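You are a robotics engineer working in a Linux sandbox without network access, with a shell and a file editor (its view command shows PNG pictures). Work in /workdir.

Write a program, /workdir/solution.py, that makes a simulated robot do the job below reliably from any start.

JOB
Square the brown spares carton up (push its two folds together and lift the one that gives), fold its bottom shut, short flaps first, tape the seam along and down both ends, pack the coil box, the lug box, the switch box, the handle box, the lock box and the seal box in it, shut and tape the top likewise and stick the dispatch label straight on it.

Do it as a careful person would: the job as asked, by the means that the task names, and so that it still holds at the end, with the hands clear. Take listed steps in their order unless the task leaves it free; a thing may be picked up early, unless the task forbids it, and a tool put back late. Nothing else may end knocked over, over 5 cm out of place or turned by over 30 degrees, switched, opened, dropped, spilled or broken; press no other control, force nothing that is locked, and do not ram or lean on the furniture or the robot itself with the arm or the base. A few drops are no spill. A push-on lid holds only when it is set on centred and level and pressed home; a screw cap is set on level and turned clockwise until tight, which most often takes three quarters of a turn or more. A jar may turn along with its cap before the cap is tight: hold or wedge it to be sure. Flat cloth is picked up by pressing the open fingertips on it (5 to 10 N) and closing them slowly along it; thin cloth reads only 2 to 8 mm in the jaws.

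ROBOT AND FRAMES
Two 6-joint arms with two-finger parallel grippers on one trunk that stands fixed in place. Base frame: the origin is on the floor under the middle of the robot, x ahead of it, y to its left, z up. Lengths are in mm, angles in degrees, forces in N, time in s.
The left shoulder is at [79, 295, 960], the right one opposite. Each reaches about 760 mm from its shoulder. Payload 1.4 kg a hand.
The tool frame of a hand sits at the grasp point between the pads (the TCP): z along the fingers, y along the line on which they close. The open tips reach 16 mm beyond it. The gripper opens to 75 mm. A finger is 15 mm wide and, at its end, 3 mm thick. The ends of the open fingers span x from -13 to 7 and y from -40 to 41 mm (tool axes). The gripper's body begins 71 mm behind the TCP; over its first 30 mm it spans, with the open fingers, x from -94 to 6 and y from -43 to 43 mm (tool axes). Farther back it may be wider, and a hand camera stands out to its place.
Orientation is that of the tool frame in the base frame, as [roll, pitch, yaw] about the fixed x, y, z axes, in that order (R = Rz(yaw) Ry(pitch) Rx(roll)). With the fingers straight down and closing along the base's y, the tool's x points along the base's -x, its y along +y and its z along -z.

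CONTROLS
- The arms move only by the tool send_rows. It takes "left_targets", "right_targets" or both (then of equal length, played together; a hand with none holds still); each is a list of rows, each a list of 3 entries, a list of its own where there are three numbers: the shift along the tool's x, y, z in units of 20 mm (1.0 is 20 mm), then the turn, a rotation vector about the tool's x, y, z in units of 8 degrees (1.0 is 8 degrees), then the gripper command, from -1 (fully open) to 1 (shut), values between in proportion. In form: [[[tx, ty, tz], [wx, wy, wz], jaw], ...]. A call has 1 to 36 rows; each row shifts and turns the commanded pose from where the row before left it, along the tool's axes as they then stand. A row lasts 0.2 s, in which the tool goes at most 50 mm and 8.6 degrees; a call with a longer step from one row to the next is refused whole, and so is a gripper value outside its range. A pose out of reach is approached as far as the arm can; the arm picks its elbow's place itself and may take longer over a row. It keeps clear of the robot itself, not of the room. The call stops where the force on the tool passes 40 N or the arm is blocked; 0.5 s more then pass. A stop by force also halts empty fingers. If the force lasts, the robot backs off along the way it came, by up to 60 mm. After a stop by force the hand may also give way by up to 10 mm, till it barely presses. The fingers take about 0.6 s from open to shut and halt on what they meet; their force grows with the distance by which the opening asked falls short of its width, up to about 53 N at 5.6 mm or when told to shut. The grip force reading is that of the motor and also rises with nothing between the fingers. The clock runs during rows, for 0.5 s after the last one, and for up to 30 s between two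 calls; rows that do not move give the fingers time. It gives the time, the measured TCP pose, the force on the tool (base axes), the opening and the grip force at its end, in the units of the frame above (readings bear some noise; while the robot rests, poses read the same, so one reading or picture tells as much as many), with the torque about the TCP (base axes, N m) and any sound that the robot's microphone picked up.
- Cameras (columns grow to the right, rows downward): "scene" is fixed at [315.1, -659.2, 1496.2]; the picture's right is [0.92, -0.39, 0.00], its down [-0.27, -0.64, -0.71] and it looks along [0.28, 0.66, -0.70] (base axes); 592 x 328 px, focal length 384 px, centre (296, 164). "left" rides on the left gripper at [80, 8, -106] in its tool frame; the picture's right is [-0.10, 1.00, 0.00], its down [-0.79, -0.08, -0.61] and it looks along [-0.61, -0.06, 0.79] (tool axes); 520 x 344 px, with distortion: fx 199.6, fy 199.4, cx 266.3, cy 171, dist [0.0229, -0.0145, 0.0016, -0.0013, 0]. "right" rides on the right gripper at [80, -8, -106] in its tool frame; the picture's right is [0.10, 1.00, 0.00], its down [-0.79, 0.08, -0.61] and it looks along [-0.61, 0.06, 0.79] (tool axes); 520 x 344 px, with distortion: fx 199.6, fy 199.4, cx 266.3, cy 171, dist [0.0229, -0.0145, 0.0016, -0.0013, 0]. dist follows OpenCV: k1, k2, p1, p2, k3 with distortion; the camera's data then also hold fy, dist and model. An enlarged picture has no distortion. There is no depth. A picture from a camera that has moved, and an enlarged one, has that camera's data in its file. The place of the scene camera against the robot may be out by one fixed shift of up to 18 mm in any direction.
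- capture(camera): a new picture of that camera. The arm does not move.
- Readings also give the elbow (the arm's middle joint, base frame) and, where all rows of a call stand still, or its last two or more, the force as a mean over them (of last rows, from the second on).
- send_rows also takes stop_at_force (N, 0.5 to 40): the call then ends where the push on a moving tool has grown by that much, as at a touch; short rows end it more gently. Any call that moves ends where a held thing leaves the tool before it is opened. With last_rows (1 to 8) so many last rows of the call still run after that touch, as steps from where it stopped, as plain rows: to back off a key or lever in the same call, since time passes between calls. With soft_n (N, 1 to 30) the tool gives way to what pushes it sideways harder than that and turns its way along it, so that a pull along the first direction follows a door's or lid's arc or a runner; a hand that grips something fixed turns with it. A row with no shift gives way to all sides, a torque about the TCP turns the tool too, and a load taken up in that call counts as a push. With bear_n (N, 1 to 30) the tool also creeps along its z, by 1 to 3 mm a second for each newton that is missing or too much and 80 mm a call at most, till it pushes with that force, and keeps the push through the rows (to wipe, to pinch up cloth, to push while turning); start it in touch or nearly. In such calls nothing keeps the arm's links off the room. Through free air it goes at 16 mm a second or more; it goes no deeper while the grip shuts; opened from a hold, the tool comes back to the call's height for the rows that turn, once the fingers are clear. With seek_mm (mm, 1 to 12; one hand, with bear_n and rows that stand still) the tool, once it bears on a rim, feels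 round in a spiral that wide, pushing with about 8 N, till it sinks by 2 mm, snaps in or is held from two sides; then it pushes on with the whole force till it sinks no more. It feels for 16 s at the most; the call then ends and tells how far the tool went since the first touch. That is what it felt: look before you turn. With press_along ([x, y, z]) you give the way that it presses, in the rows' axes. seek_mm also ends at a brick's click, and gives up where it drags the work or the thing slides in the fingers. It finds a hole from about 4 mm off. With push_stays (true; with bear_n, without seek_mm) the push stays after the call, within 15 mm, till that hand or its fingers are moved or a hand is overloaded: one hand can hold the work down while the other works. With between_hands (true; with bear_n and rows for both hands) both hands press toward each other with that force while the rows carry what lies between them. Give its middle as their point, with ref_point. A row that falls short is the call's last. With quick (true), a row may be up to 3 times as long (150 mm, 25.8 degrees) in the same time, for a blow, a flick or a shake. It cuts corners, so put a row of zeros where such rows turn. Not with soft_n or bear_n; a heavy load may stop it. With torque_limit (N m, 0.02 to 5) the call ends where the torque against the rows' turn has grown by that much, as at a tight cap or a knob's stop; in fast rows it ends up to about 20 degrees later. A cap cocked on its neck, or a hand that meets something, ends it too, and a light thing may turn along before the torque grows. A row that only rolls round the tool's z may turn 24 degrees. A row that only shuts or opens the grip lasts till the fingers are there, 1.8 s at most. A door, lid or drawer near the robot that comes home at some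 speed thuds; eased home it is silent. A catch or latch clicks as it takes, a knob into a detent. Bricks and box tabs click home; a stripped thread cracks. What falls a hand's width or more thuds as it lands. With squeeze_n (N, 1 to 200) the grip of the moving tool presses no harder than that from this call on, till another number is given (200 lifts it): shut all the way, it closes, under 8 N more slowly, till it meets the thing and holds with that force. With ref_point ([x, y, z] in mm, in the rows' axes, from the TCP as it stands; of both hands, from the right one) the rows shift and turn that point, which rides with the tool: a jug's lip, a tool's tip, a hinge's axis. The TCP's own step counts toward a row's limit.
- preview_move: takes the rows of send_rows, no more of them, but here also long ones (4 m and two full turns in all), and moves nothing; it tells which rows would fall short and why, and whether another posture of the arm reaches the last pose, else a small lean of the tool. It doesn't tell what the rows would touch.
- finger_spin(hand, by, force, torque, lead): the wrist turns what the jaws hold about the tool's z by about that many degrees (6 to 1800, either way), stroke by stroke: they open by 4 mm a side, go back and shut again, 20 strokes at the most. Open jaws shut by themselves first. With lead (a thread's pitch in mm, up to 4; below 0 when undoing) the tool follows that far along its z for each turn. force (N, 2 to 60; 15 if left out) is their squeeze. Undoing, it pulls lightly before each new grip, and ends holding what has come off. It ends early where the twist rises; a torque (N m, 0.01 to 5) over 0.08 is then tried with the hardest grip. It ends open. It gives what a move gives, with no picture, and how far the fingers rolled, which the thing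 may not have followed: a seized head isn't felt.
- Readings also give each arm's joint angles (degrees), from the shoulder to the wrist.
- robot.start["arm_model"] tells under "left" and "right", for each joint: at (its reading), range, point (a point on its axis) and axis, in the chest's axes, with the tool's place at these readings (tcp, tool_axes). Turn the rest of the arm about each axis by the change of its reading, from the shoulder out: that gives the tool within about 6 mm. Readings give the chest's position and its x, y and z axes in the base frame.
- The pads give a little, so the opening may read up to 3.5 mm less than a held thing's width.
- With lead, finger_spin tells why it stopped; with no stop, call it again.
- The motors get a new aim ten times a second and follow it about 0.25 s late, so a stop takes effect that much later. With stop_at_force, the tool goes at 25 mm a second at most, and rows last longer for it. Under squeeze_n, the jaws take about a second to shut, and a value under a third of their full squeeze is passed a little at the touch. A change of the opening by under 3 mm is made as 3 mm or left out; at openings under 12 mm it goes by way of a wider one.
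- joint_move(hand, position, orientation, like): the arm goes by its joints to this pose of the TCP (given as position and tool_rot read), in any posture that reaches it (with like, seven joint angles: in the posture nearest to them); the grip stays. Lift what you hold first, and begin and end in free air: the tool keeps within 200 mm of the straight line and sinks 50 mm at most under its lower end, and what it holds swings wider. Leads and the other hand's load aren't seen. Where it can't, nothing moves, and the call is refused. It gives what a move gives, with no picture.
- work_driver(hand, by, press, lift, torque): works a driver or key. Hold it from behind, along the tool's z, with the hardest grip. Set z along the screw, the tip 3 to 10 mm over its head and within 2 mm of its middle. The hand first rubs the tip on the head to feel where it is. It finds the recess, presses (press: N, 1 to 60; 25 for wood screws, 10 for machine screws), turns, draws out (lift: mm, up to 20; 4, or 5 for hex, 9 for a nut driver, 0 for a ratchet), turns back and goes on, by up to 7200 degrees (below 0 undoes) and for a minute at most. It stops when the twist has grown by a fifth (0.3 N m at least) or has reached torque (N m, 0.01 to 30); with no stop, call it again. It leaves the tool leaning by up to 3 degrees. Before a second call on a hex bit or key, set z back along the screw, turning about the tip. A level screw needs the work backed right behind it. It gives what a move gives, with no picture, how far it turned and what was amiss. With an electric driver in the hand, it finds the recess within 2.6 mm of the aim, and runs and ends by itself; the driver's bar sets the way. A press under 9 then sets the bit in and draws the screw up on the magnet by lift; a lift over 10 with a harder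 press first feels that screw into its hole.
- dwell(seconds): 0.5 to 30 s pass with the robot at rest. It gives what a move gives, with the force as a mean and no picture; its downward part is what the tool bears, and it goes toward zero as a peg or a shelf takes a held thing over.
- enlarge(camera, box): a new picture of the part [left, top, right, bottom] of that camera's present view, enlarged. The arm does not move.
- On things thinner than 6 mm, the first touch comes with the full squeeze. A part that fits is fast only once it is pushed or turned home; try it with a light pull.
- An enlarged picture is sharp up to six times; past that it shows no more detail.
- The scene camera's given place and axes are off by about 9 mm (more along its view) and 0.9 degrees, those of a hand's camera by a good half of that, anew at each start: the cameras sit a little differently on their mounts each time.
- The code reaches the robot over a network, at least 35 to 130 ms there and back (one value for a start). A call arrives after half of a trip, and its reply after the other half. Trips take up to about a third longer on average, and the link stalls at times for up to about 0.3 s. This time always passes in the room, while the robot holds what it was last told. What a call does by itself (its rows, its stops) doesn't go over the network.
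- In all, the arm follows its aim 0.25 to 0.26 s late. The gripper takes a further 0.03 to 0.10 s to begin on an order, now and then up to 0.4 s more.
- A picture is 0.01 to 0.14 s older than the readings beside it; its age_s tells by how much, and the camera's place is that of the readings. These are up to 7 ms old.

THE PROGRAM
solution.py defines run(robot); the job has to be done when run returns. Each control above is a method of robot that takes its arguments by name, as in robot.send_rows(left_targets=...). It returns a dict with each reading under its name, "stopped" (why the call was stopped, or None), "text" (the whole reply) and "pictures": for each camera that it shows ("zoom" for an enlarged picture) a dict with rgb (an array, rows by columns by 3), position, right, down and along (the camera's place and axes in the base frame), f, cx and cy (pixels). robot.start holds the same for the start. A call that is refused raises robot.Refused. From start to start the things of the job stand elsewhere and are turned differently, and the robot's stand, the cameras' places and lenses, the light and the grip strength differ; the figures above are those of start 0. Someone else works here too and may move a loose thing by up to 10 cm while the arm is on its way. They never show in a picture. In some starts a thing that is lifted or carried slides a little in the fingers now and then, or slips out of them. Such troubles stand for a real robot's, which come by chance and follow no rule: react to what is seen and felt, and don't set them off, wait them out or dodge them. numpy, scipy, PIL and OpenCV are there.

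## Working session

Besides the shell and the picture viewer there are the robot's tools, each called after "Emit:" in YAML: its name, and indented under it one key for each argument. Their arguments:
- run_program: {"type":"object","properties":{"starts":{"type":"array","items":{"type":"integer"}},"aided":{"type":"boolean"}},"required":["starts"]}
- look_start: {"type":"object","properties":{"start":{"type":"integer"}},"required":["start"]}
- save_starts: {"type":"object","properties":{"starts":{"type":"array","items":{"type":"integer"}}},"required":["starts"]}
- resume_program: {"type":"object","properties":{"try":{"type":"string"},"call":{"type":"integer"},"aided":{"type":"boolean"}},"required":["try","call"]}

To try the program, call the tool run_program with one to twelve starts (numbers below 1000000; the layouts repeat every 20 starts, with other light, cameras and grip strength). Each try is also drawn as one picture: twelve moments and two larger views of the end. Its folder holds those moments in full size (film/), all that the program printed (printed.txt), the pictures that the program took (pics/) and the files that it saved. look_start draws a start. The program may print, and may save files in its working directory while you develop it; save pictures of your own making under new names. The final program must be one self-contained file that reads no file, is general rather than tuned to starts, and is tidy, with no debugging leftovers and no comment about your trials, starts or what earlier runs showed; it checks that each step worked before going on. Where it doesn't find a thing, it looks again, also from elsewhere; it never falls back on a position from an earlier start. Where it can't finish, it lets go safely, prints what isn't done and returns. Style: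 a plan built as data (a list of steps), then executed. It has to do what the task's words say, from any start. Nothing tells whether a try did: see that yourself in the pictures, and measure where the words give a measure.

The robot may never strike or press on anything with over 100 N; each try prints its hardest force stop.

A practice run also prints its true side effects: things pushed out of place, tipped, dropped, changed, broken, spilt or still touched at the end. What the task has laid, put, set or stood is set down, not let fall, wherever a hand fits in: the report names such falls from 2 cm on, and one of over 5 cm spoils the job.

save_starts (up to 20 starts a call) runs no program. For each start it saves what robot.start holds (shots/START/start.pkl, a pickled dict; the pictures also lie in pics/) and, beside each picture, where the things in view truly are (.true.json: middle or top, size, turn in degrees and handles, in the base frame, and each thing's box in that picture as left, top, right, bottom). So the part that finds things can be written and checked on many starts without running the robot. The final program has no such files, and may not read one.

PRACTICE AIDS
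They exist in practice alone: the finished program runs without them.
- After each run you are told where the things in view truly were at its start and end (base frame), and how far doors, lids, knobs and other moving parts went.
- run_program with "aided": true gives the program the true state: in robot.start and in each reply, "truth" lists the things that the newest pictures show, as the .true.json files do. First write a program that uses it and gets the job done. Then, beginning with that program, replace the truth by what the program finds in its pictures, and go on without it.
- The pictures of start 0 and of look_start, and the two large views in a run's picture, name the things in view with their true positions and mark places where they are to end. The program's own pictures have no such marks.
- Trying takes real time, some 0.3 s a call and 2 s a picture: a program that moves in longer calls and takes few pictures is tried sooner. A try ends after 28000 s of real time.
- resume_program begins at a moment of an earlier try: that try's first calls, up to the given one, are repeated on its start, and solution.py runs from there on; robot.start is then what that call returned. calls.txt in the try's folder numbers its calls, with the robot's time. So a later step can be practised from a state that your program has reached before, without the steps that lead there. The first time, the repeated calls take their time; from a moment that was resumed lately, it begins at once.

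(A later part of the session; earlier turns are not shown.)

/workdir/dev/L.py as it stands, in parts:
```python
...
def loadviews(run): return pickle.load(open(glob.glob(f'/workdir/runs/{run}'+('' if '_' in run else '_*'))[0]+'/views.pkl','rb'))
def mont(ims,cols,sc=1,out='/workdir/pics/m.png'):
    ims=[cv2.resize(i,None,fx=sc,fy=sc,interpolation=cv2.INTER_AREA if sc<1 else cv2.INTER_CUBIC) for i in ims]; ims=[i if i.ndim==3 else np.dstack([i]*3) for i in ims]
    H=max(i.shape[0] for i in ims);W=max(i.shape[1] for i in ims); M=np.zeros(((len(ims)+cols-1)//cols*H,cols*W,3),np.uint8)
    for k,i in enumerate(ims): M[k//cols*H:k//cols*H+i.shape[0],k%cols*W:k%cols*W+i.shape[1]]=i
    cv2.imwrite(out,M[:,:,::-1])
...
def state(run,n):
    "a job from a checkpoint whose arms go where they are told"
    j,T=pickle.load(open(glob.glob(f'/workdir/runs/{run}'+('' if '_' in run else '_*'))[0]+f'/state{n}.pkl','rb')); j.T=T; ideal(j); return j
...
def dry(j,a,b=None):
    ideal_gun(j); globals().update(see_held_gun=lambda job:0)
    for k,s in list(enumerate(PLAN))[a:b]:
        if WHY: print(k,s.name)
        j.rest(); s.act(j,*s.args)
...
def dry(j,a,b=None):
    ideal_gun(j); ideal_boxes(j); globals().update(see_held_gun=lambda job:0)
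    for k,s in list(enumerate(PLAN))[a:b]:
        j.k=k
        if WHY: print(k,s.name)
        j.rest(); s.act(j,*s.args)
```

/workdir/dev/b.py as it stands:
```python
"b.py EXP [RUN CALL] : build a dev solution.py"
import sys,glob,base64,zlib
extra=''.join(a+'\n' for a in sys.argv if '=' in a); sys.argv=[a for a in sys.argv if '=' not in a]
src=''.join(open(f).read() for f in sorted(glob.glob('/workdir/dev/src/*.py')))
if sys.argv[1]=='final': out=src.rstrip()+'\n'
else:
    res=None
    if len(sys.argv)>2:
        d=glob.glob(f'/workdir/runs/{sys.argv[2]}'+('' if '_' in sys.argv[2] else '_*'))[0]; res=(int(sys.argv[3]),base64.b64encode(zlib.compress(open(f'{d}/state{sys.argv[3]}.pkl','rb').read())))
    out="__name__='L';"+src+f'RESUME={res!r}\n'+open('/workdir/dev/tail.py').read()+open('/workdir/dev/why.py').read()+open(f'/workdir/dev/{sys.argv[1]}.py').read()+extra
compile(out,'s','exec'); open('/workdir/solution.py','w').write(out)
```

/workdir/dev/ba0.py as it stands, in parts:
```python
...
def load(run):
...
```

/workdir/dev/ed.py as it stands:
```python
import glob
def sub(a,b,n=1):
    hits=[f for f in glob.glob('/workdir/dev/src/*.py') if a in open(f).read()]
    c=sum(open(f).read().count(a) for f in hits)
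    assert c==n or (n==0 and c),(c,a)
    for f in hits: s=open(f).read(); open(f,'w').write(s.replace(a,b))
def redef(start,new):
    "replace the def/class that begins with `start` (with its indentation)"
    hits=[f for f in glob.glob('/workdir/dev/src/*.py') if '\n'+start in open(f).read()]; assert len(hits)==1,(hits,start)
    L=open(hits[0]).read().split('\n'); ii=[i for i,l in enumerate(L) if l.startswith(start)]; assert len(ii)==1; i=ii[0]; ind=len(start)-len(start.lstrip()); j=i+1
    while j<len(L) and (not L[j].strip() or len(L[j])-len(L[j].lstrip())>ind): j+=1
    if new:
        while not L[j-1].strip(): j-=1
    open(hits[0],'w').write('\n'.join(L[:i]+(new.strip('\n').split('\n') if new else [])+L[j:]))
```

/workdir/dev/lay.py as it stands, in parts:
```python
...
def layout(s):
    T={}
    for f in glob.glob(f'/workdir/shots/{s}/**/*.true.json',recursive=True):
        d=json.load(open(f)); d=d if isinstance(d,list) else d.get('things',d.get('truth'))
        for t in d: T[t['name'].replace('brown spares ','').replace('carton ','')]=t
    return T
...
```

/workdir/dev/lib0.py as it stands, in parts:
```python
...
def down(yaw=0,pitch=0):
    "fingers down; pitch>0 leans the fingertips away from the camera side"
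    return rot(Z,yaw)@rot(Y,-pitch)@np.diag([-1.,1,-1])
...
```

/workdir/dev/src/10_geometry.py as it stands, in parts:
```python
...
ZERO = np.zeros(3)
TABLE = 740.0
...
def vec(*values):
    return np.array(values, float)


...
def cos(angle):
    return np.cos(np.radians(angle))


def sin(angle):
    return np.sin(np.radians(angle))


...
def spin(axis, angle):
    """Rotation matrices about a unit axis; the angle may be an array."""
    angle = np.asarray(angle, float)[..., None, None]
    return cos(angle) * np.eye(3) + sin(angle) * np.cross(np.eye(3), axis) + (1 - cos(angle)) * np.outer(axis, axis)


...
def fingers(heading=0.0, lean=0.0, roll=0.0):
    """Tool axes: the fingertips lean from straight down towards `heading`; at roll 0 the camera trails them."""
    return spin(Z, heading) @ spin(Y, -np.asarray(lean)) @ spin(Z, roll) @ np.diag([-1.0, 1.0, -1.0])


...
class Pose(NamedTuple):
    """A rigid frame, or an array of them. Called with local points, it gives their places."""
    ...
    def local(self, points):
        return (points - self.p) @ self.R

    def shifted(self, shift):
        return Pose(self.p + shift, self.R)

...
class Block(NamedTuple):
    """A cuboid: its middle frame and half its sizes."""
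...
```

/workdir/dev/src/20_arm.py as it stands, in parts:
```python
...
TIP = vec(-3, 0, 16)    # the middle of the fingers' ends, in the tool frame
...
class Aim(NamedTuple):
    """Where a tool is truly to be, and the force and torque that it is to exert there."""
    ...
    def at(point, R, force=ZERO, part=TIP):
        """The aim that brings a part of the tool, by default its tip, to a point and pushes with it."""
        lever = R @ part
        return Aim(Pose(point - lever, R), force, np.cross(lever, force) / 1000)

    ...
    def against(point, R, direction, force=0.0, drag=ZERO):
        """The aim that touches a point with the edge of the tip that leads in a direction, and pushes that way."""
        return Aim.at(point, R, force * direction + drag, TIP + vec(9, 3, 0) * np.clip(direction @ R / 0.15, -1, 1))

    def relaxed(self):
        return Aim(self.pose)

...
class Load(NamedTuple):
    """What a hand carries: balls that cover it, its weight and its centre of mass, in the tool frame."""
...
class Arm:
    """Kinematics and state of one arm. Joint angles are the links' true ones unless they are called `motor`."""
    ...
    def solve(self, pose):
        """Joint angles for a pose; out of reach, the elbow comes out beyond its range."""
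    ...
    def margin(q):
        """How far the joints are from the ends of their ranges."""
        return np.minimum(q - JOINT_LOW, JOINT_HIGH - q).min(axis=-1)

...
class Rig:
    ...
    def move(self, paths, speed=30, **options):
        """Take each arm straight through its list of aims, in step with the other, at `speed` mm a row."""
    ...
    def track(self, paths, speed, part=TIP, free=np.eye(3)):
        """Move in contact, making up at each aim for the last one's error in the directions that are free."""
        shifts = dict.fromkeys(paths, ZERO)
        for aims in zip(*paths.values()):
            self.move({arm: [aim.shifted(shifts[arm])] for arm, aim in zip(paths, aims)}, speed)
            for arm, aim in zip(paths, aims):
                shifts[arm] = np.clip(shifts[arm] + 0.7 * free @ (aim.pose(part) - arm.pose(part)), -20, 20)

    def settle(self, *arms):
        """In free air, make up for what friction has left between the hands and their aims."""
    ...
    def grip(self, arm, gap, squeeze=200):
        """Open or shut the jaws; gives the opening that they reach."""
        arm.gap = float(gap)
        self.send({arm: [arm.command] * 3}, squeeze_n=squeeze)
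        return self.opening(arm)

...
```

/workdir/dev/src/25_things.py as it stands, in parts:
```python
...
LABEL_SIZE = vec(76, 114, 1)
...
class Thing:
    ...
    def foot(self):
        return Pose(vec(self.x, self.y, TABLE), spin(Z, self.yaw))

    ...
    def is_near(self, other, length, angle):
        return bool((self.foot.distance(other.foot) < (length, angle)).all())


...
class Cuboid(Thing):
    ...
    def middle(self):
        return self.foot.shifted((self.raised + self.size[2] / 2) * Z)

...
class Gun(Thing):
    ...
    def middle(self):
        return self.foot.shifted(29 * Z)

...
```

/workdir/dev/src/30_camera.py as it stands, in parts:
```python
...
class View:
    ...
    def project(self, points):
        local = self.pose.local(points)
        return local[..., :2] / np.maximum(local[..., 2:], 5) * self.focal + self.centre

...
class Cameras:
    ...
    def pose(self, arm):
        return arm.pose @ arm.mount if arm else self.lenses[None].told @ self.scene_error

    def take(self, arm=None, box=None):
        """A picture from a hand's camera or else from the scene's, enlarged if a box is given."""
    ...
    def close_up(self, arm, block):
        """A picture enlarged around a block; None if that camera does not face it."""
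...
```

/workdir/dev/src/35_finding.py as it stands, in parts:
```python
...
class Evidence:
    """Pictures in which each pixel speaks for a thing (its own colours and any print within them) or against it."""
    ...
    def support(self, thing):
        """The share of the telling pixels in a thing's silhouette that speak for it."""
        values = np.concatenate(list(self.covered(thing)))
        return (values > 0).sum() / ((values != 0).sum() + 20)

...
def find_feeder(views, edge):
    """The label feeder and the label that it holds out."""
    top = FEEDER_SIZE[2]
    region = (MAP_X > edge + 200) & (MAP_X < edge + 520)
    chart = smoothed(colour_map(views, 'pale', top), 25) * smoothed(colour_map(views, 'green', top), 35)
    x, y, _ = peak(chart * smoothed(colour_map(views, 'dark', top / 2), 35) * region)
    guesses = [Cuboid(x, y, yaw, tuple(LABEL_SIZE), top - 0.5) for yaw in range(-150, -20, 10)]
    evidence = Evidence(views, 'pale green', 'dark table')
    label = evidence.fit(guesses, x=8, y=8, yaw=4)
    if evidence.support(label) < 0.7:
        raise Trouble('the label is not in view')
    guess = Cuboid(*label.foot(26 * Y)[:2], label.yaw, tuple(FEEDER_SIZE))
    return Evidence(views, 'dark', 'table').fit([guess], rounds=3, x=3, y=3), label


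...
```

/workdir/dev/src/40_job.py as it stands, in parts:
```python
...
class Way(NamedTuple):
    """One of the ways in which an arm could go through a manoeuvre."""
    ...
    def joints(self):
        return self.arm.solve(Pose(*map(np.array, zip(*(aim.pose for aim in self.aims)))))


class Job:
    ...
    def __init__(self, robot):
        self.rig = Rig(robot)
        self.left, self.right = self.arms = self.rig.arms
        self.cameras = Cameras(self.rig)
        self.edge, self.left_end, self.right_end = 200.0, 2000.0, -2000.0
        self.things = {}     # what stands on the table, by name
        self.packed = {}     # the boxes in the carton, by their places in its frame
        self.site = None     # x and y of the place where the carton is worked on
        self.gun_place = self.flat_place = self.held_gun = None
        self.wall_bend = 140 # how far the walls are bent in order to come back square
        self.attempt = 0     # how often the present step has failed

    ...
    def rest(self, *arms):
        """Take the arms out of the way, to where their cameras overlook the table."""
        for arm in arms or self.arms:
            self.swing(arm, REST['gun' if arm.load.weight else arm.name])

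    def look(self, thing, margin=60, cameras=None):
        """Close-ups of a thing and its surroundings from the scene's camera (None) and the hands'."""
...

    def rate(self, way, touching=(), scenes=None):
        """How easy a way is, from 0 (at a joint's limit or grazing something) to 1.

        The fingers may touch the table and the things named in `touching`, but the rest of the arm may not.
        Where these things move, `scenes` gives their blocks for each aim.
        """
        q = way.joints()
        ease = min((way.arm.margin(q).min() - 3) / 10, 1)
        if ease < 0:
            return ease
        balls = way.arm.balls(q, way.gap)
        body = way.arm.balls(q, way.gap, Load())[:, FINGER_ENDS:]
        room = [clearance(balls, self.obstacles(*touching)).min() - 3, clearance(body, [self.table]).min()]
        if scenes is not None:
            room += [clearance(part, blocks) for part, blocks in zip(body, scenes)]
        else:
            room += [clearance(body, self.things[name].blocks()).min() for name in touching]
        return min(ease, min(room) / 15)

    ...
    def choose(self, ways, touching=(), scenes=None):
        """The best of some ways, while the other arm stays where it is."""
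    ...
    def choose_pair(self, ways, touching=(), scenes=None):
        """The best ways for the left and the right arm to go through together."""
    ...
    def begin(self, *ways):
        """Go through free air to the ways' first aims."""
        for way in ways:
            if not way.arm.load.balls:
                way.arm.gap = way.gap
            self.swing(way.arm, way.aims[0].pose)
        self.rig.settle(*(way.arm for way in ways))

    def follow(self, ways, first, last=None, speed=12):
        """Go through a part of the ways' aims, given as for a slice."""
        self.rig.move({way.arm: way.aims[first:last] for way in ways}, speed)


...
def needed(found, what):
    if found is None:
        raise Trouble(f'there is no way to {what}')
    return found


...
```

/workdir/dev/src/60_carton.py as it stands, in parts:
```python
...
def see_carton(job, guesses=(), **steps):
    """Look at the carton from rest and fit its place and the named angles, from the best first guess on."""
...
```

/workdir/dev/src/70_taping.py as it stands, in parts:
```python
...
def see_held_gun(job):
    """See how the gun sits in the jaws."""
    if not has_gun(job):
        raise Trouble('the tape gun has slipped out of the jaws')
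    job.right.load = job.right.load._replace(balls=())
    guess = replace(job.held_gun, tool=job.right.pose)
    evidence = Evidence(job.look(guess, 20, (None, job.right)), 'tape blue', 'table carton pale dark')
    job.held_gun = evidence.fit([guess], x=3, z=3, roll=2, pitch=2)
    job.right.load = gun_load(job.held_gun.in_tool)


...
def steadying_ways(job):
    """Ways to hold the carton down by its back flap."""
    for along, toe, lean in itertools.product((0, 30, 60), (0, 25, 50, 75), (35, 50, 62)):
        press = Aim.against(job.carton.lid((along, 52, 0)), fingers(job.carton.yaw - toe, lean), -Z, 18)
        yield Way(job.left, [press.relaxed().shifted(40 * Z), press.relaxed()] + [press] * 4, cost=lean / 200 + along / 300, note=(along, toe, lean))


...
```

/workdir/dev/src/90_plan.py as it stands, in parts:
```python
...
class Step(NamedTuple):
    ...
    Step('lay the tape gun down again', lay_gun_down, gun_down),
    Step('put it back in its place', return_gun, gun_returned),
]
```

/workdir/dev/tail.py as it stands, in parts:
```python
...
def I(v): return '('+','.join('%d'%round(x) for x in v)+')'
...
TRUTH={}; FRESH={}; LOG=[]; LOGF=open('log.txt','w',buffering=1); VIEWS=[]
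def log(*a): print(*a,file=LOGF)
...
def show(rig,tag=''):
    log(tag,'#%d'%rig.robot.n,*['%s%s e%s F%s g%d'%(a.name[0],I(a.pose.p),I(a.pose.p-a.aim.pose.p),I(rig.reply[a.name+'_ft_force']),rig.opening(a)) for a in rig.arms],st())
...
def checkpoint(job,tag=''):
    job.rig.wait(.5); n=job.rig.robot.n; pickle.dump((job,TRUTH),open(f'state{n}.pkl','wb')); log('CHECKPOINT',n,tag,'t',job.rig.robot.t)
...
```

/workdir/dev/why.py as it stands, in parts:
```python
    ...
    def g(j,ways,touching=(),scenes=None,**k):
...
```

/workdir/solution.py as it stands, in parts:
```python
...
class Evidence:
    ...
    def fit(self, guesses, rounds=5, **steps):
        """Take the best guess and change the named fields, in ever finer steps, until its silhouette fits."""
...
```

View /workdir/pics/m.png

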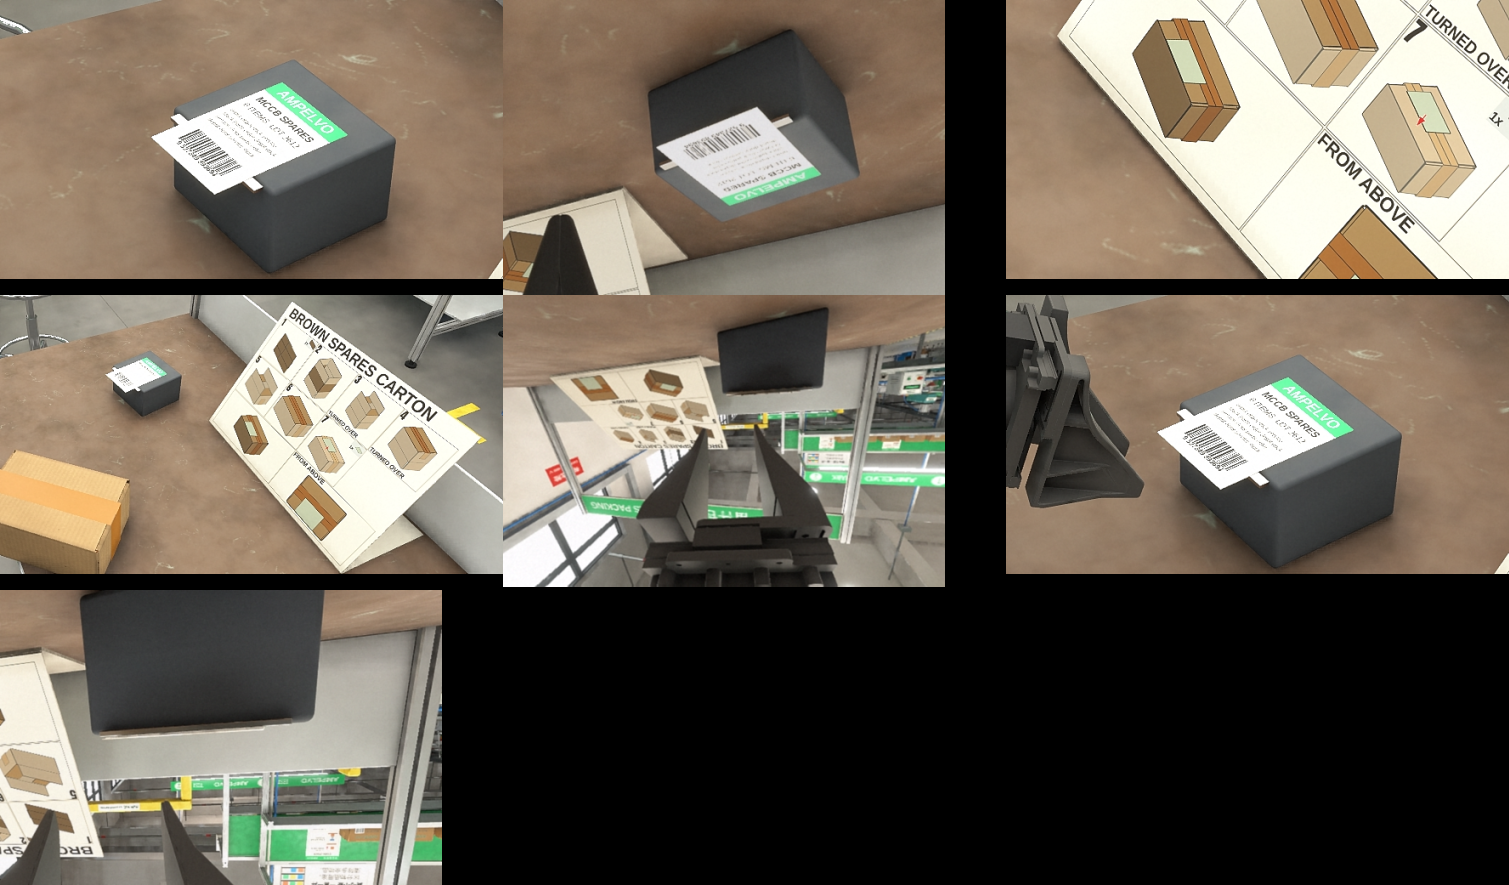

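```bash
cd /workdir/dev; cat > x_.py <<'E'
from lay import *
a=Arm('left')
for s in range(20):
    l=layout(s)['dispatch label']; p=vec(*l['centre']); e=p-41*spin(Z,l['yaw'])@Y
    print(s,[ (toe,roll,I([a.margin(a.solve(Aim.at(e,fingers(l['yaw']+90+toe,lean,roll)).pose@Pose(-35*Z))) for lean in (90,80,70,60,50)])) for toe in (0,-25) for roll in (90,-90)])
E
python3 x_.py; cat > e16.py <<'E'
def experiment(job):
    job.rest(); rig=job.rig; l=job.left
    lab=job.things['label']; L=lab.middle
    def see(tag):
        job.cameras.close_up(None,Block(Pose(l.pose((0,0,50))),vec(70,70,60))); job.cameras.take(l)
        t=TRUTH['dispatch label']; show(rig,tag); log('     ',t['centre'],t['size'],t['yaw'],t['tilt'],t['foot_top_z'],'in tool',I(l.pose.local(job.G(t['centre']))))
    log(lab,job.G(TRUTH['dispatch label']['centre']))
    R=fingers(lab.yaw+90,75,90); g=Aim.at(L((0,-41,0)),R); out=-L.R[:,1]
    w=Way(l,[g.shifted(40*out),g],30)
    job.begin(w); job.follow([w],1); rig.settle(l); see('at')
    log(rig.grip(l,0,10)); see('shut')
    rig.move({l:[g.shifted(25*Z)]},5); see('up25')
    rig.move({l:[g.shifted(50*Z)]},5); see('up50')
    rig.move({l:[g.shifted(130*Z+30*out)]},8); see('up130')
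    checkpoint(job)
E
python3 b.py e16 059 886
```

```text
0 [(0, 90, '(5,22,16,12,9)'), (0, -90, '(16,34,44,49,51)'), (-25, 90, '(4,20,30,31,31)'), (-25, -90, '(4,20,30,30,31)')]
1 [(0, 90, '(13,-5,-22,-29,-32)'), (0, -90, '(-6,-6,-6,-6,-6)'), (-25, 90, '(7,19,11,5,1)'), (-25, -90, '(20,39,43,49,43)')]
2 [(0, 90, '(8,14,3,-4,-9)'), (0, -90, '(24,30,35,41,34)'), (-25, 90, '(-1,16,22,19,17)'), (-25, -90, '(6,24,38,42,45)')]
3 [(0, 90, '(-18,0,21,23,22)'), (0, -90, '(-13,5,27,39,42)'), (-25, 90, '(-11,8,30,43,46)'), (-25, -90, '(-18,0,22,20,18)')]
4 [(0, 90, '(-6,12,21,18,15)'), (0, -90, '(2,20,40,44,47)'), (-25, 90, '(-3,14,34,36,38)'), (-25, -90, '(-6,10,26,25,25)')]
5 [(0, 90, '(12,-6,-23,-31,-34)'), (0, -90, '(-6,-6,-6,-6,-6)'), (-25, 90, '(13,19,10,4,0)'), (-25, -90, '(28,39,43,42,24)')]
6 [(0, 90, '(-1,15,29,30,30)'), (0, -90, '(0,16,31,32,33)'), (-25, 90, '(10,29,43,49,53)'), (-25, -90, '(0,18,17,13,10)')]
7 [(0, 90, '(-24,-5,19,16,14)'), (0, -90, '(-14,6,29,47,51)'), (-25, 90, '(-21,-3,20,36,38)'), (-25, -90, '(-25,-6,16,27,27)')]
8 [(0, 90, '(-18,0,21,22,21)'), (0, -90, '(-12,6,28,40,43)'), (-25, 90, '(-11,7,29,42,44)'), (-25, -90, '(-18,0,21,21,20)')]
9 [(0, 90, '(-4,14,2,-6,-10)'), (0, -90, '(11,28,33,40,48)'), (-25, 90, '(-13,4,22,19,18)'), (-25, -90, '(-6,12,33,43,46)')]
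10 [(0, 90, '(-11,10,-3,-11,-15)'), (0, -90, '(5,23,29,37,46)'), (-25, 90, '(-23,-4,19,17,15)'), (-25, -90, '(-14,6,29,46,50)')]
11 [(0, 90, '(-23,1,8,1,-3)'), (0, -90, '(-8,18,37,44,51)'), (-25, 90, '(-30,-12,12,25,25)'), (-25, -90, '(-25,-6,17,36,40)')]
12 [(0, 90, '(15,14,2,-6,-11)'), (0, -90, '(27,29,34,27,-6)'), (-25, 90, '(6,22,21,18,16)'), (-25, -90, '(13,30,39,43,46)')]
13 [(0, 90, '(-19,-2,20,28,28)'), (0, -90, '(-17,1,22,35,36)'), (-25, 90, '(-9,11,34,48,52)'), (-25, -90, '(-19,0,18,15,12)')]
14 [(0, 90, '(0,17,20,16,14)'), (0, -90, '(9,26,40,45,49)'), (-25, 90, '(2,18,33,35,36)'), (-25, -90, '(0,16,27,27,26)')]
15 [(0, 90, '(5,13,2,-6,-11)'), (0, -90, '(20,28,33,40,43)'), (-25, 90, '(-5,12,21,19,17)'), (-25, -90, '(3,20,39,43,46)')]
16 [(0, 90, '(-6,10,31,34,36)'), (0, -90, '(-9,8,28,28,28)'), (-25, 90, '(7,28,45,50,56)'), (-25, -90, '(-5,15,13,7,3)')]
17 [(0, 90, '(-23,-2,14,10,6)'), (0, -90, '(-11,12,36,51,57)'), (-25, 90, '(-25,-7,16,31,32)'), (-25, -90, '(-25,-6,16,32,33)')]
18 [(0, 90, '(10,21,15,11,7)'), (0, -90, '(22,37,44,51,38)'), (-25, 90, '(9,24,29,29,30)'), (-25, -90, '(9,25,30,31,32)')]
19 [(0, 90, '(-15,3,21,18,16)'), (0, -90, '(-7,12,33,44,47)'), (-25, 90, '(-11,7,28,38,40)'), (-25, -90, '(-15,2,23,25,24)')]
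```

```bash
cd /workdir/dev; sed -i 's/lab.yaw+90,75,90/lab.yaw+90,70,-90/' e16.py; python3 b.py e16 059 886
```

```text
(no output)
```

Emit:
resume_program:
  try: "059_start0"
  call: 886
  aided: true

```text
start 0: the program ran to its end; ended at 1476 s after 23 calls; force stops 0; side effects: spares label is still touched; picture: runs/061_start0/film.png
truly, at the start (base frame, mm): brown spares carton middle [493.0, -65.0, 742.0], turned -75.0 degrees; coil box middle [620.0, 199.0, 759.0], turned -93.0 degrees; brown spares carton inside top [450.0, -76.0, 818.0], turned -75.0 degrees; lug box middle [615.0, 103.0, 757.0], turned 108.0 degrees; switch box middle [524.0, 132.0, 755.0], turned -177.0 degrees; handle box middle [436.0, 208.0, 754.0], turned -80.0 degrees; lock box middle [573.0, 320.0, 753.0], turned -13.0 degrees; seal box middle [492.0, 302.0, 752.0], turned -3.0 degrees; dispatch label middle [725.0, 154.0, 815.0], turned -79.0 degrees; brown spares carton front bottom flap middle [407.0, -88.0, 742.0], turned to 0.0 degrees (shut 90.0, open 0.0); brown spares carton left bottom flap middle [402.0, -53.0, 748.0], turned to 0.0 degrees (shut 90.0, open 0.0); brown spares carton back bottom flap middle [445.0, -233.0, 751.0], turned to 0.0 degrees (shut 90.0, open 0.0); brown spares carton left wall middle [484.0, -31.0, 748.0], turned to 2.0 degrees (shut 90.0, open 0.0); brown spares carton back wall middle [531.0, -210.0, 751.0], turned to 178.0 degrees (shut 90.0, open 0.0); brown spares carton left top flap middle [567.0, -10.0, 748.0], turned to 0.0 degrees (shut 90.0, open 0.0); brown spares carton front top flap middle [579.0, -43.0, 742.0], turned to 0.0 degrees (shut 90.0, open 0.0)
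truly, at the end (base frame, mm): dispatch label middle [688.0, 145.0, 915.0], turned -80.0 degrees; label feeder middle [751.0, 159.0, 777.0], turned -79.0 degrees; brown spares carton front top flap middle [459.0, -99.0, 843.0], turned to 90.3 degrees (shut 90.0, open 0.0); brown spares carton back top flap middle [405.0, -154.0, 843.0], turned to 90.3 degrees (shut 90.0, open 0.0); brown spares carton left top flap middle [378.0, -76.0, 839.0], turned to 90.0 degrees (shut 90.0, open 0.0); brown spares carton back wall middle [379.0, -182.0, 792.0], turned to 89.4 degrees (shut 90.0, open 0.0); brown spares carton right top flap middle [486.0, -177.0, 839.0], turned to 90.0 degrees (shut 90.0, open 0.0); brown spares carton left wall middle [351.0, -50.0, 792.0], turned to 90.6 degrees (shut 90.0, open 0.0); brown spares carton right wall middle [514.0, -203.0, 792.0], turned to 90.6 degrees (shut 90.0, open 0.0)
truly, parts that move: brown spares carton front bottom flap turns from 90 (shut) to 0 (open) degrees: 0 at the start, 0 to 0 on the way, 0 at the end; brown spares carton left bottom flap turns from 90 (shut) to 0 (open) degrees: 0 at the start, 0 to 0 on the way, 0 at the end; brown spares carton back bottom flap turns from 90 (shut) to 0 (open) degrees: 0 at the start, 0 to 0 on the way, 0 at the end; brown spares carton left wall turns from 90 (shut) to 0 (open) degrees: 2 at the start, 2 to 90.6 on the way, 90.6 at the end; brown spares carton back wall turns from 90 (shut) to 0 (open) degrees: 178 at the start, 89.4 to 178 on the way, 89.4 at the end; brown spares carton left top flap turns from 90 (shut) to 0 (open) degrees: 0 at the start, 0 to 90 on the way, 90 at the end; brown spares carton front top flap turns from 90 (shut) to 0 (open) degrees: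 0 at the start, 0 to 90.3 on the way, 90.3 at the end; brown spares carton right wall turns from 90 (shut) to 0 (open) degrees: 90.6 at the start, 90.6 to 90.6 on the way, 90.6 at the end
```

```bash
cd /workdir/dev; ./lg; cat > x_.py <<'E'
from L import *
V,T,j=loadviews(sys.argv[1])
mont([v.rgb for v in V[0::2]+V[1::2]],len(V)//2 if len(V)<13 else 5,.5)
E
python3 x_.py 061
```

```text
# /workdir/runs/061_start0
Cuboid(x=np.float64(715.0), y=np.float64(154.5), yaw=np.float64(-79.0), size=(np.float64(76.0), np.float64(114.0), np.float64(1.0)), raised=np.float64(74.5)) [717.4 152.3 815. ]
at #896 l(660,148,819) e(1,1,-2) F(0,0,0) g30 r(223,-301,1097) e(0,-1,2) F(0,-1,1) g61 bt=90 ft=90 lt=90 lw=90 rt=90 c(485,-71,792) -43 90
      [725.0, 154.0, 815.0] [76.0, 114.0, 0.0] -79.0 0 [814.0, 816.0] in tool (-7,16,55)
0.4
shut #899 l(661,148,825) e(1,1,5) F(0,0,1) g0 r(223,-301,1097) e(-1,-1,2) F(0,0,0) g61 bt=90 ft=90 lt=90 rt=90 rw=90
      [726.0, 154.0, 821.0] [76.0, 114.0, 0.0] -79.0 0 [815.0, 827.0] in tool (-8,15,55)
up25 #902 l(658,149,840) e(-1,2,-5) F(1,-1,-1) g0 r(223,-301,1097) e(-1,-1,2) F(0,0,0) g61 bt=90 ft=90 lt=90 rt=90 rw=90
      [723.0, 155.0, 828.0] [76.0, 114.0, 0.0] -80.0 14 [815.0, 842.0] in tool (-7,8,58)
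up50 #905 l(658,149,863) e(-2,2,-7) F(0,0,0) g0 r(223,-301,1097) e(-1,-1,2) F(0,0,0) g61 bt=90 ft=90 lt=90 rt=90 rw=90
      [718.0, 154.0, 840.0] [76.0, 114.0, 0.0] -80.0 28 [815.0, 865.0] in tool (-7,-3,57)
up130 #908 l(630,142,944) e(0,1,-6) F(0,0,-1) g0 r(223,-301,1097) e(-1,-1,2) F(0,0,0) g61 bt=90 ft=90 lt=90 rt=90 rw=90
      [688.0, 145.0, 915.0] [76.0, 114.0, 0.0] -80.0 35 [886.0, 945.0] in tool (-8,-10,56)
CHECKPOINT 909  t 1476.0
```

View /workdir/pics/m.png

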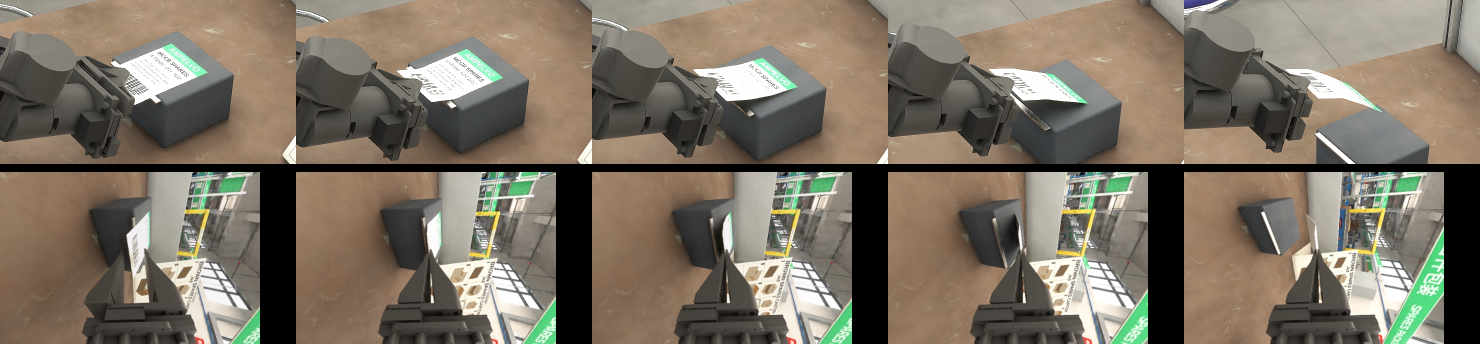

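```bash
cd /workdir/dev; cp x_.py mv.py; cat > src/80_label.py <<'E'
# --------------------------------------------------------------------------------------------------- the label

LABEL_LANE = 33    # from the seam to the middle of the label
PINCHED = 16       # so much of the label's length is between the fingers


@dataclass(frozen=True)
class HeldLabel:
    """The label in a tool: how far it is off the fingers' middle, how far it stands out, its turn and its droop."""
    tool: Pose
    turn: float
    aside: float = 0.0
    free: float = LABEL_SIZE[1] - PINCHED
    droop: float = 18.0

    @property
    def root(self):
        """In the tool frame, where the label's middle line leaves the fingers."""
        return Pose(TIP + self.aside * X, spin(Y, self.turn))

    def solids(self):
        root = self.tool @ self.root
        slopes = self.droop * (1 - np.linspace(7 / 8, 1 / 8, 4)[:, None] ** 3)
        line = np.cumsum([ZERO, *self.free / 4 * (cos(slopes) * Z - np.sign(root.R[2, 1]) * sin(slopes) * Y)], axis=0)
        edges = root(line[:, None] + LABEL_SIZE[0] / 2 * np.array([X, -X]))
        return [np.concatenate(pair) for pair in zip(edges, edges[1:])]


def label_evidence(job, thing, cameras=None):
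    return Evidence(job.look(thing, 30, cameras), 'pale green', 'table carton tape dark', printed='dark')


def peeling_ways(job, label):
    """Ways to pinch the end that the feeder holds out and peel the label off upward."""
    along = label.foot.R[:, 1]
    for turn, lean in itertools.product((0, -15, 15, -30, 30), (72, 66, 60)):
        R = fingers(label.yaw + 90, lean, -90) @ spin(Y, -turn)
        pinch = Aim.at(label.middle((PINCHED - LABEL_SIZE[1] / 2) * Y), R)
        aims = [pinch.shifted(-45 * along), pinch, pinch.shifted(50 * Z + 8 * along), pinch.shifted(120 * Z - 30 * along)]
        yield Way(job.left, aims, 30, abs(turn) / 100 + (72 - lean) / 60, turn)


def take_label(job):
    job.rest()
    job.things['feeder'], job.things['label'] = find_feeder(job.look(job.things['feeder'], 110), job.edge)
    way = needed(job.choose(peeling_ways(job, job.things['label']), ['feeder', 'label']), 'take the label')
    job.begin(way)
    job.follow([way], 1, 2)
    job.rig.grip(job.left, 0)
    job.follow([way], 2, speed=6)
    job.held_label = HeldLabel(job.left.pose, way.note)
    corners = np.concatenate(replace(job.held_label, tool=Pose(R=job.left.pose.R)).solids()) @ job.left.pose.R
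    job.left.load = Load(tuple((*corner, 25) for corner in corners))


def laying_ways(job):
    """Ways to lower the label's far end onto its place and let the rest follow."""
    held, lid = job.held_label, job.carton.lid
    for lean in (66, 60, 54):
        R = fingers(job.carton.yaw, lean, -90) @ held.root.R.T
        roots = [lid((LABEL_SIZE[1] / 2 - held.free * cos(slope), LABEL_LANE, held.free * sin(slope)))
                 for slope in np.linspace(105 - lean, 7, 4)]
        aims = [Aim.at(root, R, part=held.root.p) for root in roots]
        yield Way(job.left, [aims[0].shifted(35 * Z), *aims, aims[-1].shifted(-40 * lid.R[:, 0])], cost=(66 - lean) / 60)


def has_label(job):
    """Bring the label over its place and see how it sits in the jaws."""
    job.begin(needed(job.choose(laying_ways(job), ['carton'], []), 'bring the label to the carton'))
    guess = replace(job.held_label, tool=job.left.pose)
    evidence = label_evidence(job, guess, (None, job.right))
    job.held_label = evidence.fit([guess], turn=4, aside=4, free=4, droop=4)
    return evidence.support(job.held_label) > 0.8


def pressing_ways(job, point, force):
    """Ways for the right fingertip to press on a point of the lid."""
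    for toe, lean in itertools.product((60, 90, 120), (25, 40, 55)):
        press = Aim.against(job.carton.lid(point), fingers(job.carton.yaw + toe, lean), -Z, force)
        yield Way(job.right, [press.relaxed().shifted(45 * Z), press.relaxed(), press], cost=lean / 200)


def lay_label(job):
    """Lay the label on the lid and let go of it while the other hand holds its far end down."""
    way = needed(job.choose(laying_ways(job), ['carton'], []), 'lay the label on the carton')
    job.rig.track({job.left: way.aims[:1] + way.aims[:-1]}, 8, job.held_label.root.p)
    job.left.load = Load()
    hold = needed(job.choose(pressing_ways(job, (42, LABEL_LANE, 0), 12), ['carton']), 'hold the label down')
    job.begin(hold)
    job.follow([hold], 1, speed=8)
    job.rig.grip(job.left, 14)
    job.rig.move({job.left: [way.aims[-1], way.aims[-1].shifted(60 * Z)]}, 6)
    job.rig.move({job.right: hold.aims[1::-1]}, 10)


def labelled(job):
    """Whether the label lies on the lid, along its edges."""
    carton = see_carton(job)
    x, y, z = carton.lid(LABEL_LANE * Y)
    place = Cuboid(x, y, carton.yaw - 90, tuple(LABEL_SIZE), z - TABLE)
    evidence = label_evidence(job, place)
    label = evidence.fit([place], x=8, y=8, yaw=4)
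    log('   label',I(carton.lid.local(label.middle.p)),label.yaw-place.yaw,evidence.support(label))
    return evidence.support(label) > 0.8 and label.is_near(place, 25, 8)


def rubbing_ways(job, gap):
    """Ways to draw the left fingertips over the label from its far end."""
    lid = job.carton.lid
    for lean in (35, 45, 55):
        stroke = [Aim.against(lid((along, LABEL_LANE, 0)), fingers(job.carton.yaw, lean), -Z, 8)
                  for along in np.linspace(53, -60, 6)]
        first, last = stroke[0].relaxed(), stroke[-1].relaxed()
        yield Way(job.left, [first.shifted(35 * Z), first, *stroke, last, last.shifted(35 * Z)], gap, lean / 100)


def rub_label(job):
    """Rub the label down along its middle and along its sides."""
    hold = needed(job.choose(pressing_ways(job, (40, -52, 0), 15), ['carton']), 'hold the carton')
    job.begin(hold)
    job.follow([hold], 1, speed=10)
    for gap in (0, 28, 58):
        way = needed(job.choose(rubbing_ways(job, gap), ['carton']), 'rub the label down')
        job.begin(way)
        job.follow([way], 1, 2, speed=8)
        job.rig.track({job.left: way.aims[2:-2]}, 8, free=np.eye(3) - np.outer(Z, Z))
        job.follow([way], -2, speed=10)
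    job.rig.move({job.right: hold.aims[1::-1]}, 10)


E
cat > y_.py <<'E'
from ed import *
sub("""    Step('put it back in its place', return_gun, gun_returned),
""","""    Step('put it back in its place', return_gun, gun_returned),
    Step('take the label', take_label, has_label),
    Step('lay it on the carton', lay_label, labelled, tries=1),
    Step('rub it down', rub_label, labelled, tries=2),
""")
sub("self.gun_place = self.flat_place = self.held_gun = None","self.gun_place = self.flat_place = self.held_gun = self.held_label = None")
E
python3 y_.py; cat > x_.py <<'E'
from L import *
j=state('059',886)
find_feeder=lambda v,e:(j.things['feeder'],j.things['label']); j.look=lambda *a:0
dry(j,35)
from lay import layout
for s in range(20):
    l=layout(s)['dispatch label']; lab=replace(j.things['label'],x=l['centre'][0],y=l['centre'][1],yaw=l['yaw'])
    ws=list(peeling_ways(j,lab)); w=max(ws,key=lambda w:min((j.left.margin(w.joints()).min()-3)/10,1)-w.cost); print(s,w.note,'%.2f %d'%(w.cost,j.left.margin(w.joints()).min()),end=' | ')
E
python3 x_.py
```

```text
35 take the labelTraceback (most recent call last):
  File "/workdir/dev/x_.py", line 4, in <module>
    dry(j,35)
    ~~~^^^^^^
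  File "/workdir/dev/L.py", line 55, in dry
    j.rest(); s.act(j,*s.args)
              ~~~~~^^^^^^^^^^^
  File "src", line 2057, in take_label
  File "src", line 908, in find_feeder
  File "src", line 789, in colour_map
TypeError: 'int' object is not iterable
```

```bash
cd /workdir/dev; sed -i 's/^find_feeder=/import L; L.find_feeder=/' x_.py; python3 x_.py
```

```text
35 take the label
   way l  cost0.00 margin(43,41,41,42) q6 carton=59 table=62 own(78,36,54,134) sep=340
36 lay it on the carton
   way l  cost0.00 margin(32,32,32,32,32,33) q6 =99 table=114 own() sep=190
   way r  cost0.12 margin(49,58,58) q4 =99 table=156 own(97,52,52) sep=67
37 rub it down
   way r  cost0.12 margin(54,56,56) q4 =99 table=156 own(97,52,52) sep=335
   NO WAY l  cost0.45 margin(44,48,48,58,67,74,73,67,67,70) q3 =99 table=119 own(49,14,14,15,24,40,42,42,42,77) sep=-15Traceback (most recent call last):
  File "/workdir/dev/x_.py", line 4, in <module>
    dry(j,35)
    ~~~^^^^^^
  File "/workdir/dev/L.py", line 55, in dry
    j.rest(); s.act(j,*s.args)
              ~~~~~^^^^^^^^^^^
  File "src", line 2135, in rub_label
  File "src", line 1225, in needed
L.Trouble: there is no way to rub the label down
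```

```bash
cd /workdir/dev; cat > y_.py <<'E'
from ed import *
sub("itertools.product((60, 90, 120), (25, 40, 55))","itertools.product((60, 90, 120), (25, 40, 55, 65))")
redef("def rubbing_ways(",'''
def rubbing_way(job, gap):
    """The way to draw the left fingertips over the label from its far end."""
    R = fingers(job.carton.yaw, 35)
    stroke = [Aim.against(job.carton.lid((along, LABEL_LANE, 0)), R, -Z, 8) for along in np.linspace(53, -60, 6)]
    first, last = stroke[0].relaxed(), stroke[-1].relaxed()
    return Way(job.left, [first.shifted(35 * Z), first, *stroke, last, last.shifted(35 * Z)], gap)
''')
redef("def rub_label(",'''
def rub_label(job):
    """Rub the label down from its middle outward while the other hand holds the carton."""
    strokes = [rubbing_way(job, gap) for gap in (0, 28, 58)]
    holds = [way._replace(aims=way.aims + way.aims[-1:] * 7) for way in pressing_ways(job, (60, -58, 0), 15)]
    _, hold = needed(job.choose_pair([strokes[-1], *holds], ['carton']), 'rub the label down')
    job.begin(hold)
    job.follow([hold], 1, 3, speed=10)
    for way in strokes:
        job.begin(way)
        job.follow([way], 1, 2, speed=8)
        job.rig.track({job.left: way.aims[2:-2]}, 8, free=np.eye(3) - np.outer(Z, Z))
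        job.follow([way], -2, speed=10)
    job.rig.move({job.right: hold.aims[1::-1]}, 10)
''')
E
python3 y_.py; python3 x_.py && python3 b.py go 059 886
```

```text
35 take the label
   way l  cost0.00 margin(43,41,41,42) q6 carton=59 table=62 own(78,36,54,134) sep=340
36 lay it on the carton
   way l  cost0.00 margin(32,32,32,32,32,33) q6 =99 table=114 own() sep=190
   way r  cost0.12 margin(49,58,58) q4 =99 table=156 own(97,52,52) sep=67
37 rub it down
   way l  cost0.00 margin(7,19,19,36,48,58,66,70,70,63) q3 =99 table=143 own(74,39,39,39,42,48,48,48,48,83) sep=203
   way r  cost0.28 margin(28,23,23,23,23,23,23,23,23,23) q3 =99 table=102 own(82,39,39,39,39,39,39,39,39,39) sep=382
0 0 0.00 40 | 1 15 0.15 31 | 2 0 0.00 32 | 3 0 0.00 19 | 4 0 0.00 33 | 5 15 0.15 15 | 6 0 0.00 28 | 7 0 0.00 21 | 8 0 0.00 20 | 9 0 0.00 31 | 10 0 0.00 27 | 11 0 0.00 35 | 12 0 0.00 24 | 13 0 0.00 14 | 14 0 0.00 37 | 15 0 0.00 31 | 16 0 0.00 21 | 17 0 0.00 28 | 18 0 0.00 41 | 19 0 0.00 26 | 
```

```bash
cd /workdir/dev; sed -i 's/R = fingers(job.carton.yaw, 35)/R = fingers(job.carton.yaw, 43)/' src/80_label.py; python3 x_.py | grep way && python3 b.py go 059 886 VERBOSE=1
```

```text
   way l  cost0.00 margin(43,41,41,42) q6 carton=59 table=62 own(78,36,54,134) sep=340
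   way l  cost0.00 margin(32,32,32,32,32,33) q6 =99 table=114 own() sep=190
   way r  cost0.12 margin(49,58,58) q4 =99 table=156 own(97,52,52) sep=67
   way l  cost0.00 margin(39,44,44,54,63,71,76,69,69,73) q3 =99 table=124 own(54,19,19,19,27,42,43,43,43,78) sep=211
   way r  cost0.33 margin(18,13,13,13,13,13,13,13,13,13) q3 =99 table=79 own(75,34,34,34,34,34,34,34,34,34) sep=391
```

Emit:
resume_program:
  try: "059_start0"
  call: 886
  aided: true

```text
start 0: the program ran to its end; ended at 1476 s after 17 calls; force stops 0; side effects: spares label is still touched; picture: runs/062_start0/film.png
truly, at the start (base frame, mm): brown spares carton middle [493.0, -65.0, 742.0], turned -75.0 degrees; coil box middle [620.0, 199.0, 759.0], turned -93.0 degrees; brown spares carton inside top [450.0, -76.0, 818.0], turned -75.0 degrees; lug box middle [615.0, 103.0, 757.0], turned 108.0 degrees; switch box middle [524.0, 132.0, 755.0], turned -177.0 degrees; handle box middle [436.0, 208.0, 754.0], turned -80.0 degrees; lock box middle [573.0, 320.0, 753.0], turned -13.0 degrees; seal box middle [492.0, 302.0, 752.0], turned -3.0 degrees; dispatch label middle [725.0, 154.0, 815.0], turned -79.0 degrees; brown spares carton front bottom flap middle [407.0, -88.0, 742.0], turned to 0.0 degrees (shut 90.0, open 0.0); brown spares carton left bottom flap middle [402.0, -53.0, 748.0], turned to 0.0 degrees (shut 90.0, open 0.0); brown spares carton back bottom flap middle [445.0, -233.0, 751.0], turned to 0.0 degrees (shut 90.0, open 0.0); brown spares carton left wall middle [484.0, -31.0, 748.0], turned to 2.0 degrees (shut 90.0, open 0.0); brown spares carton back wall middle [531.0, -210.0, 751.0], turned to 178.0 degrees (shut 90.0, open 0.0);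 brown spares carton left top flap middle [567.0, -10.0, 748.0], turned to 0.0 degrees (shut 90.0, open 0.0); brown spares carton front top flap middle [579.0, -43.0, 742.0], turned to 0.0 degrees (shut 90.0, open 0.0)
truly, at the end (base frame, mm): brown spares carton middle [485.0, -71.0, 792.0], turned -43.0 degrees; dispatch label middle [462.0, -113.0, 911.0], turned -132.0 degrees; brown spares carton front top flap middle [459.0, -99.0, 843.0], turned to 90.3 degrees (shut 90.0, open 0.0); brown spares carton left top flap middle [378.0, -76.0, 839.0], turned to 90.0 degrees (shut 90.0, open 0.0); brown spares carton back top flap middle [405.0, -154.0, 843.0], turned to 90.3 degrees (shut 90.0, open 0.0); brown spares carton right top flap middle [486.0, -177.0, 839.0], turned to 90.0 degrees (shut 90.0, open 0.0); brown spares carton left wall middle [351.0, -50.0, 792.0], turned to 90.6 degrees (shut 90.0, open 0.0); brown spares carton back wall middle [379.0, -182.0, 792.0], turned to 89.4 degrees (shut 90.0, open 0.0); brown spares carton right wall middle [514.0, -203.0, 792.0], turned to 90.6 degrees (shut 90.0, open 0.0); label feeder middle [751.0, 159.0, 777.0], turned -79.0 degrees
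truly, parts that move: brown spares carton front bottom flap turns from 90 (shut) to 0 (open) degrees: 0 at the start, 0 to 0 on the way, 0 at the end; brown spares carton left bottom flap turns from 90 (shut) to 0 (open) degrees: 0 at the start, 0 to 0 on the way, 0 at the end; brown spares carton back bottom flap turns from 90 (shut) to 0 (open) degrees: 0 at the start, 0 to 0 on the way, 0 at the end; brown spares carton left wall turns from 90 (shut) to 0 (open) degrees: 2 at the start, 2 to 90.6 on the way, 90.6 at the end; brown spares carton back wall turns from 90 (shut) to 0 (open) degrees: 178 at the start, 89.4 to 178 on the way, 89.4 at the end; brown spares carton left top flap turns from 90 (shut) to 0 (open) degrees: 0 at the start, 0 to 90 on the way, 90 at the end; brown spares carton front top flap turns from 90 (shut) to 0 (open) degrees: 0 at the start, 0 to 90.3 on the way, 90.3 at the end; brown spares carton right wall turns from 90 (shut) to 0 (open) degrees: 90.6 at the start, 90.6 to 90.6 on the way, 90.6 at the end
FAILED take the label
```

```bash
cd /workdir/dev; N=100 W=125 ./lg | grep -v 'carton err'
```

```text
# /workdir/runs/062_start0
== 35 take the label 0
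    move #892 l(613,139,818) e(-1,-4,-1) F(1,-1,-1) g30 r(224,-301,1097) e(0,-1,1) F(0,0,0) g61 bt=90 ft=90 lt=90 lw=90 rt=90
    move #893 l(615,144,818) e(1,2,-2) F(-1,-1,0) g30 r(224,-301,1097) e(0,-1,1) F(0,-1,0) g61 bt=90 ft=90 lt=90 lw=90 rt=90 
    move #894 l(615,144,820) e(1,1,0) F(0,0,-1) g30 r(224,-301,1097) e(0,-1,1) F(1,-1,1) g61 bt=90 ft=90 lt=90 lw=90 rt=90 c(
    move #895 l(658,151,826) e(0,1,6) F(-2,1,0) g30 r(224,-301,1097) e(0,-1,1) F(1,0,1) g61 bt=90 ft=90 lt=90 lw=90 rt=90 c(4
    move #897 l(631,147,942) e(2,2,2) F(2,-1,0) g0 r(224,-301,1097) e(0,-1,1) F(1,-1,1) g61 bt=90 ft=90 lt=90 lw=90 rt=90 c(4
    move #899 l(424,-77,949) e(-1,-1,2) F(0,-1,0) g0 r(224,-301,1097) e(0,-1,1) F(0,0,1) g61 bt=90 ft=90 lt=90 lw=90 rt=90 c(
    move #900 l(423,-76,949) e(-1,-1,1) F(1,-1,0) g0 r(224,-301,1097) e(0,-1,1) F(0,0,0) g61 bt=90 ft=90 lt=90 lw=90 rt=90 c(
    move #901 l(423,-75,946) e(-1,1,-2) F(0,-1,0) g0 r(224,-301,1097) e(0,-1,1) F(0,0,0) g61 bt=90 ft=90 lt=90 lw=90 rt=90 c(
   seen (424,-125,-43) corner 90  (90,90,90,90) | true bt=90 ft=90 lt=90 lw=90 rt=90 c(485,-71,792) -43 90
   ok False cpu 0
```

```bash
cd /workdir/dev; cat > x_.py <<'E'
from L import *
V,T,j=loadviews('062'); h=j.held_label; print(h.turn,h.aside,h.free,h.droop)
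e=Evidence(V[-2:], 'pale green', 'table carton tape dark', printed='dark'); print(e.support(h))
ims=[]
for v,im in e.images:
    a=v.rgb.copy()
    for s in h.solids(): cv2.polylines(a,[cv2.convexHull(np.int32(v.project(s)))],True,(255,0,0))
    ims+=[a,np.uint8(im*127+127)]
mont(ims,4,.65)
E
python3 x_.py
```

```text
0 0.0 98.0 18.0
0.0
```

View /workdir/pics/m.png

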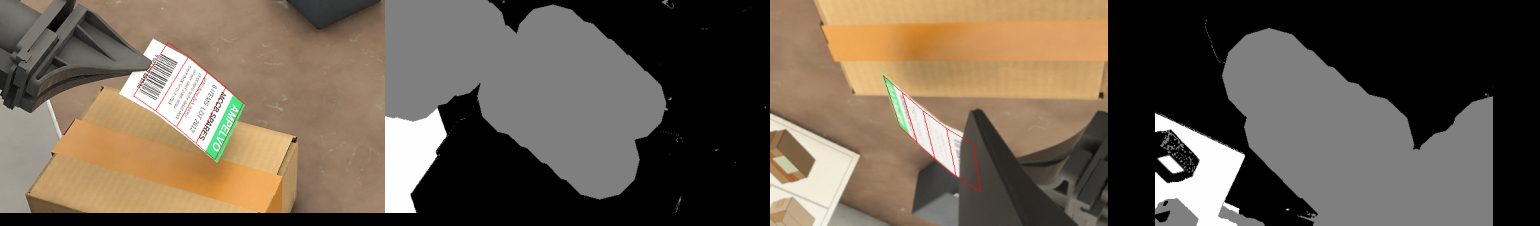

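```bash
cd /workdir/dev; cat > y_.py <<'E'
from ed import *
sub('''    def rate(self, way, touching=(), scenes=None):''','''    def look_at_load(self, arm, thing):
        """Close-ups of what a hand carries, which is otherwise masked along with the arm."""
        load, arm.load = arm.load, arm.load._replace(balls=())
        try:
            return self.look(thing, 25, (None, self.right))
        finally:
            arm.load = load

    def rate(self, way, touching=(), scenes=None):''')
sub('''    job.right.load = job.right.load._replace(balls=())
''','')
sub("job.look(guess, 20, (None, job.right))","job.look_at_load(job.right, guess)")
redef("def label_evidence(",'''
def label_evidence(views):
    return Evidence(views, 'pale green', 'table carton tape dark', printed='dark')
''')
sub("label_evidence(job, guess, (None, job.right))","label_evidence(job.look_at_load(job.left, guess))")
sub("label_evidence(job, place)","label_evidence(job.look(place, 30))")
sub('''    corners = np.concatenate(replace(job.held_label, tool=Pose(R=job.left.pose.R)).solids()) @ job.left.pose.R
    job.left.load = Load(tuple((*corner, 25) for corner in corners))''','''    corners = job.left.pose.local(np.concatenate(job.held_label.solids()))
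    job.left.load = Load(tuple((*corner, 20) for corner in corners))''')
E
python3 y_.py; python3 b.py go 059 886 VERBOSE=1
```

```text
(no output)
```

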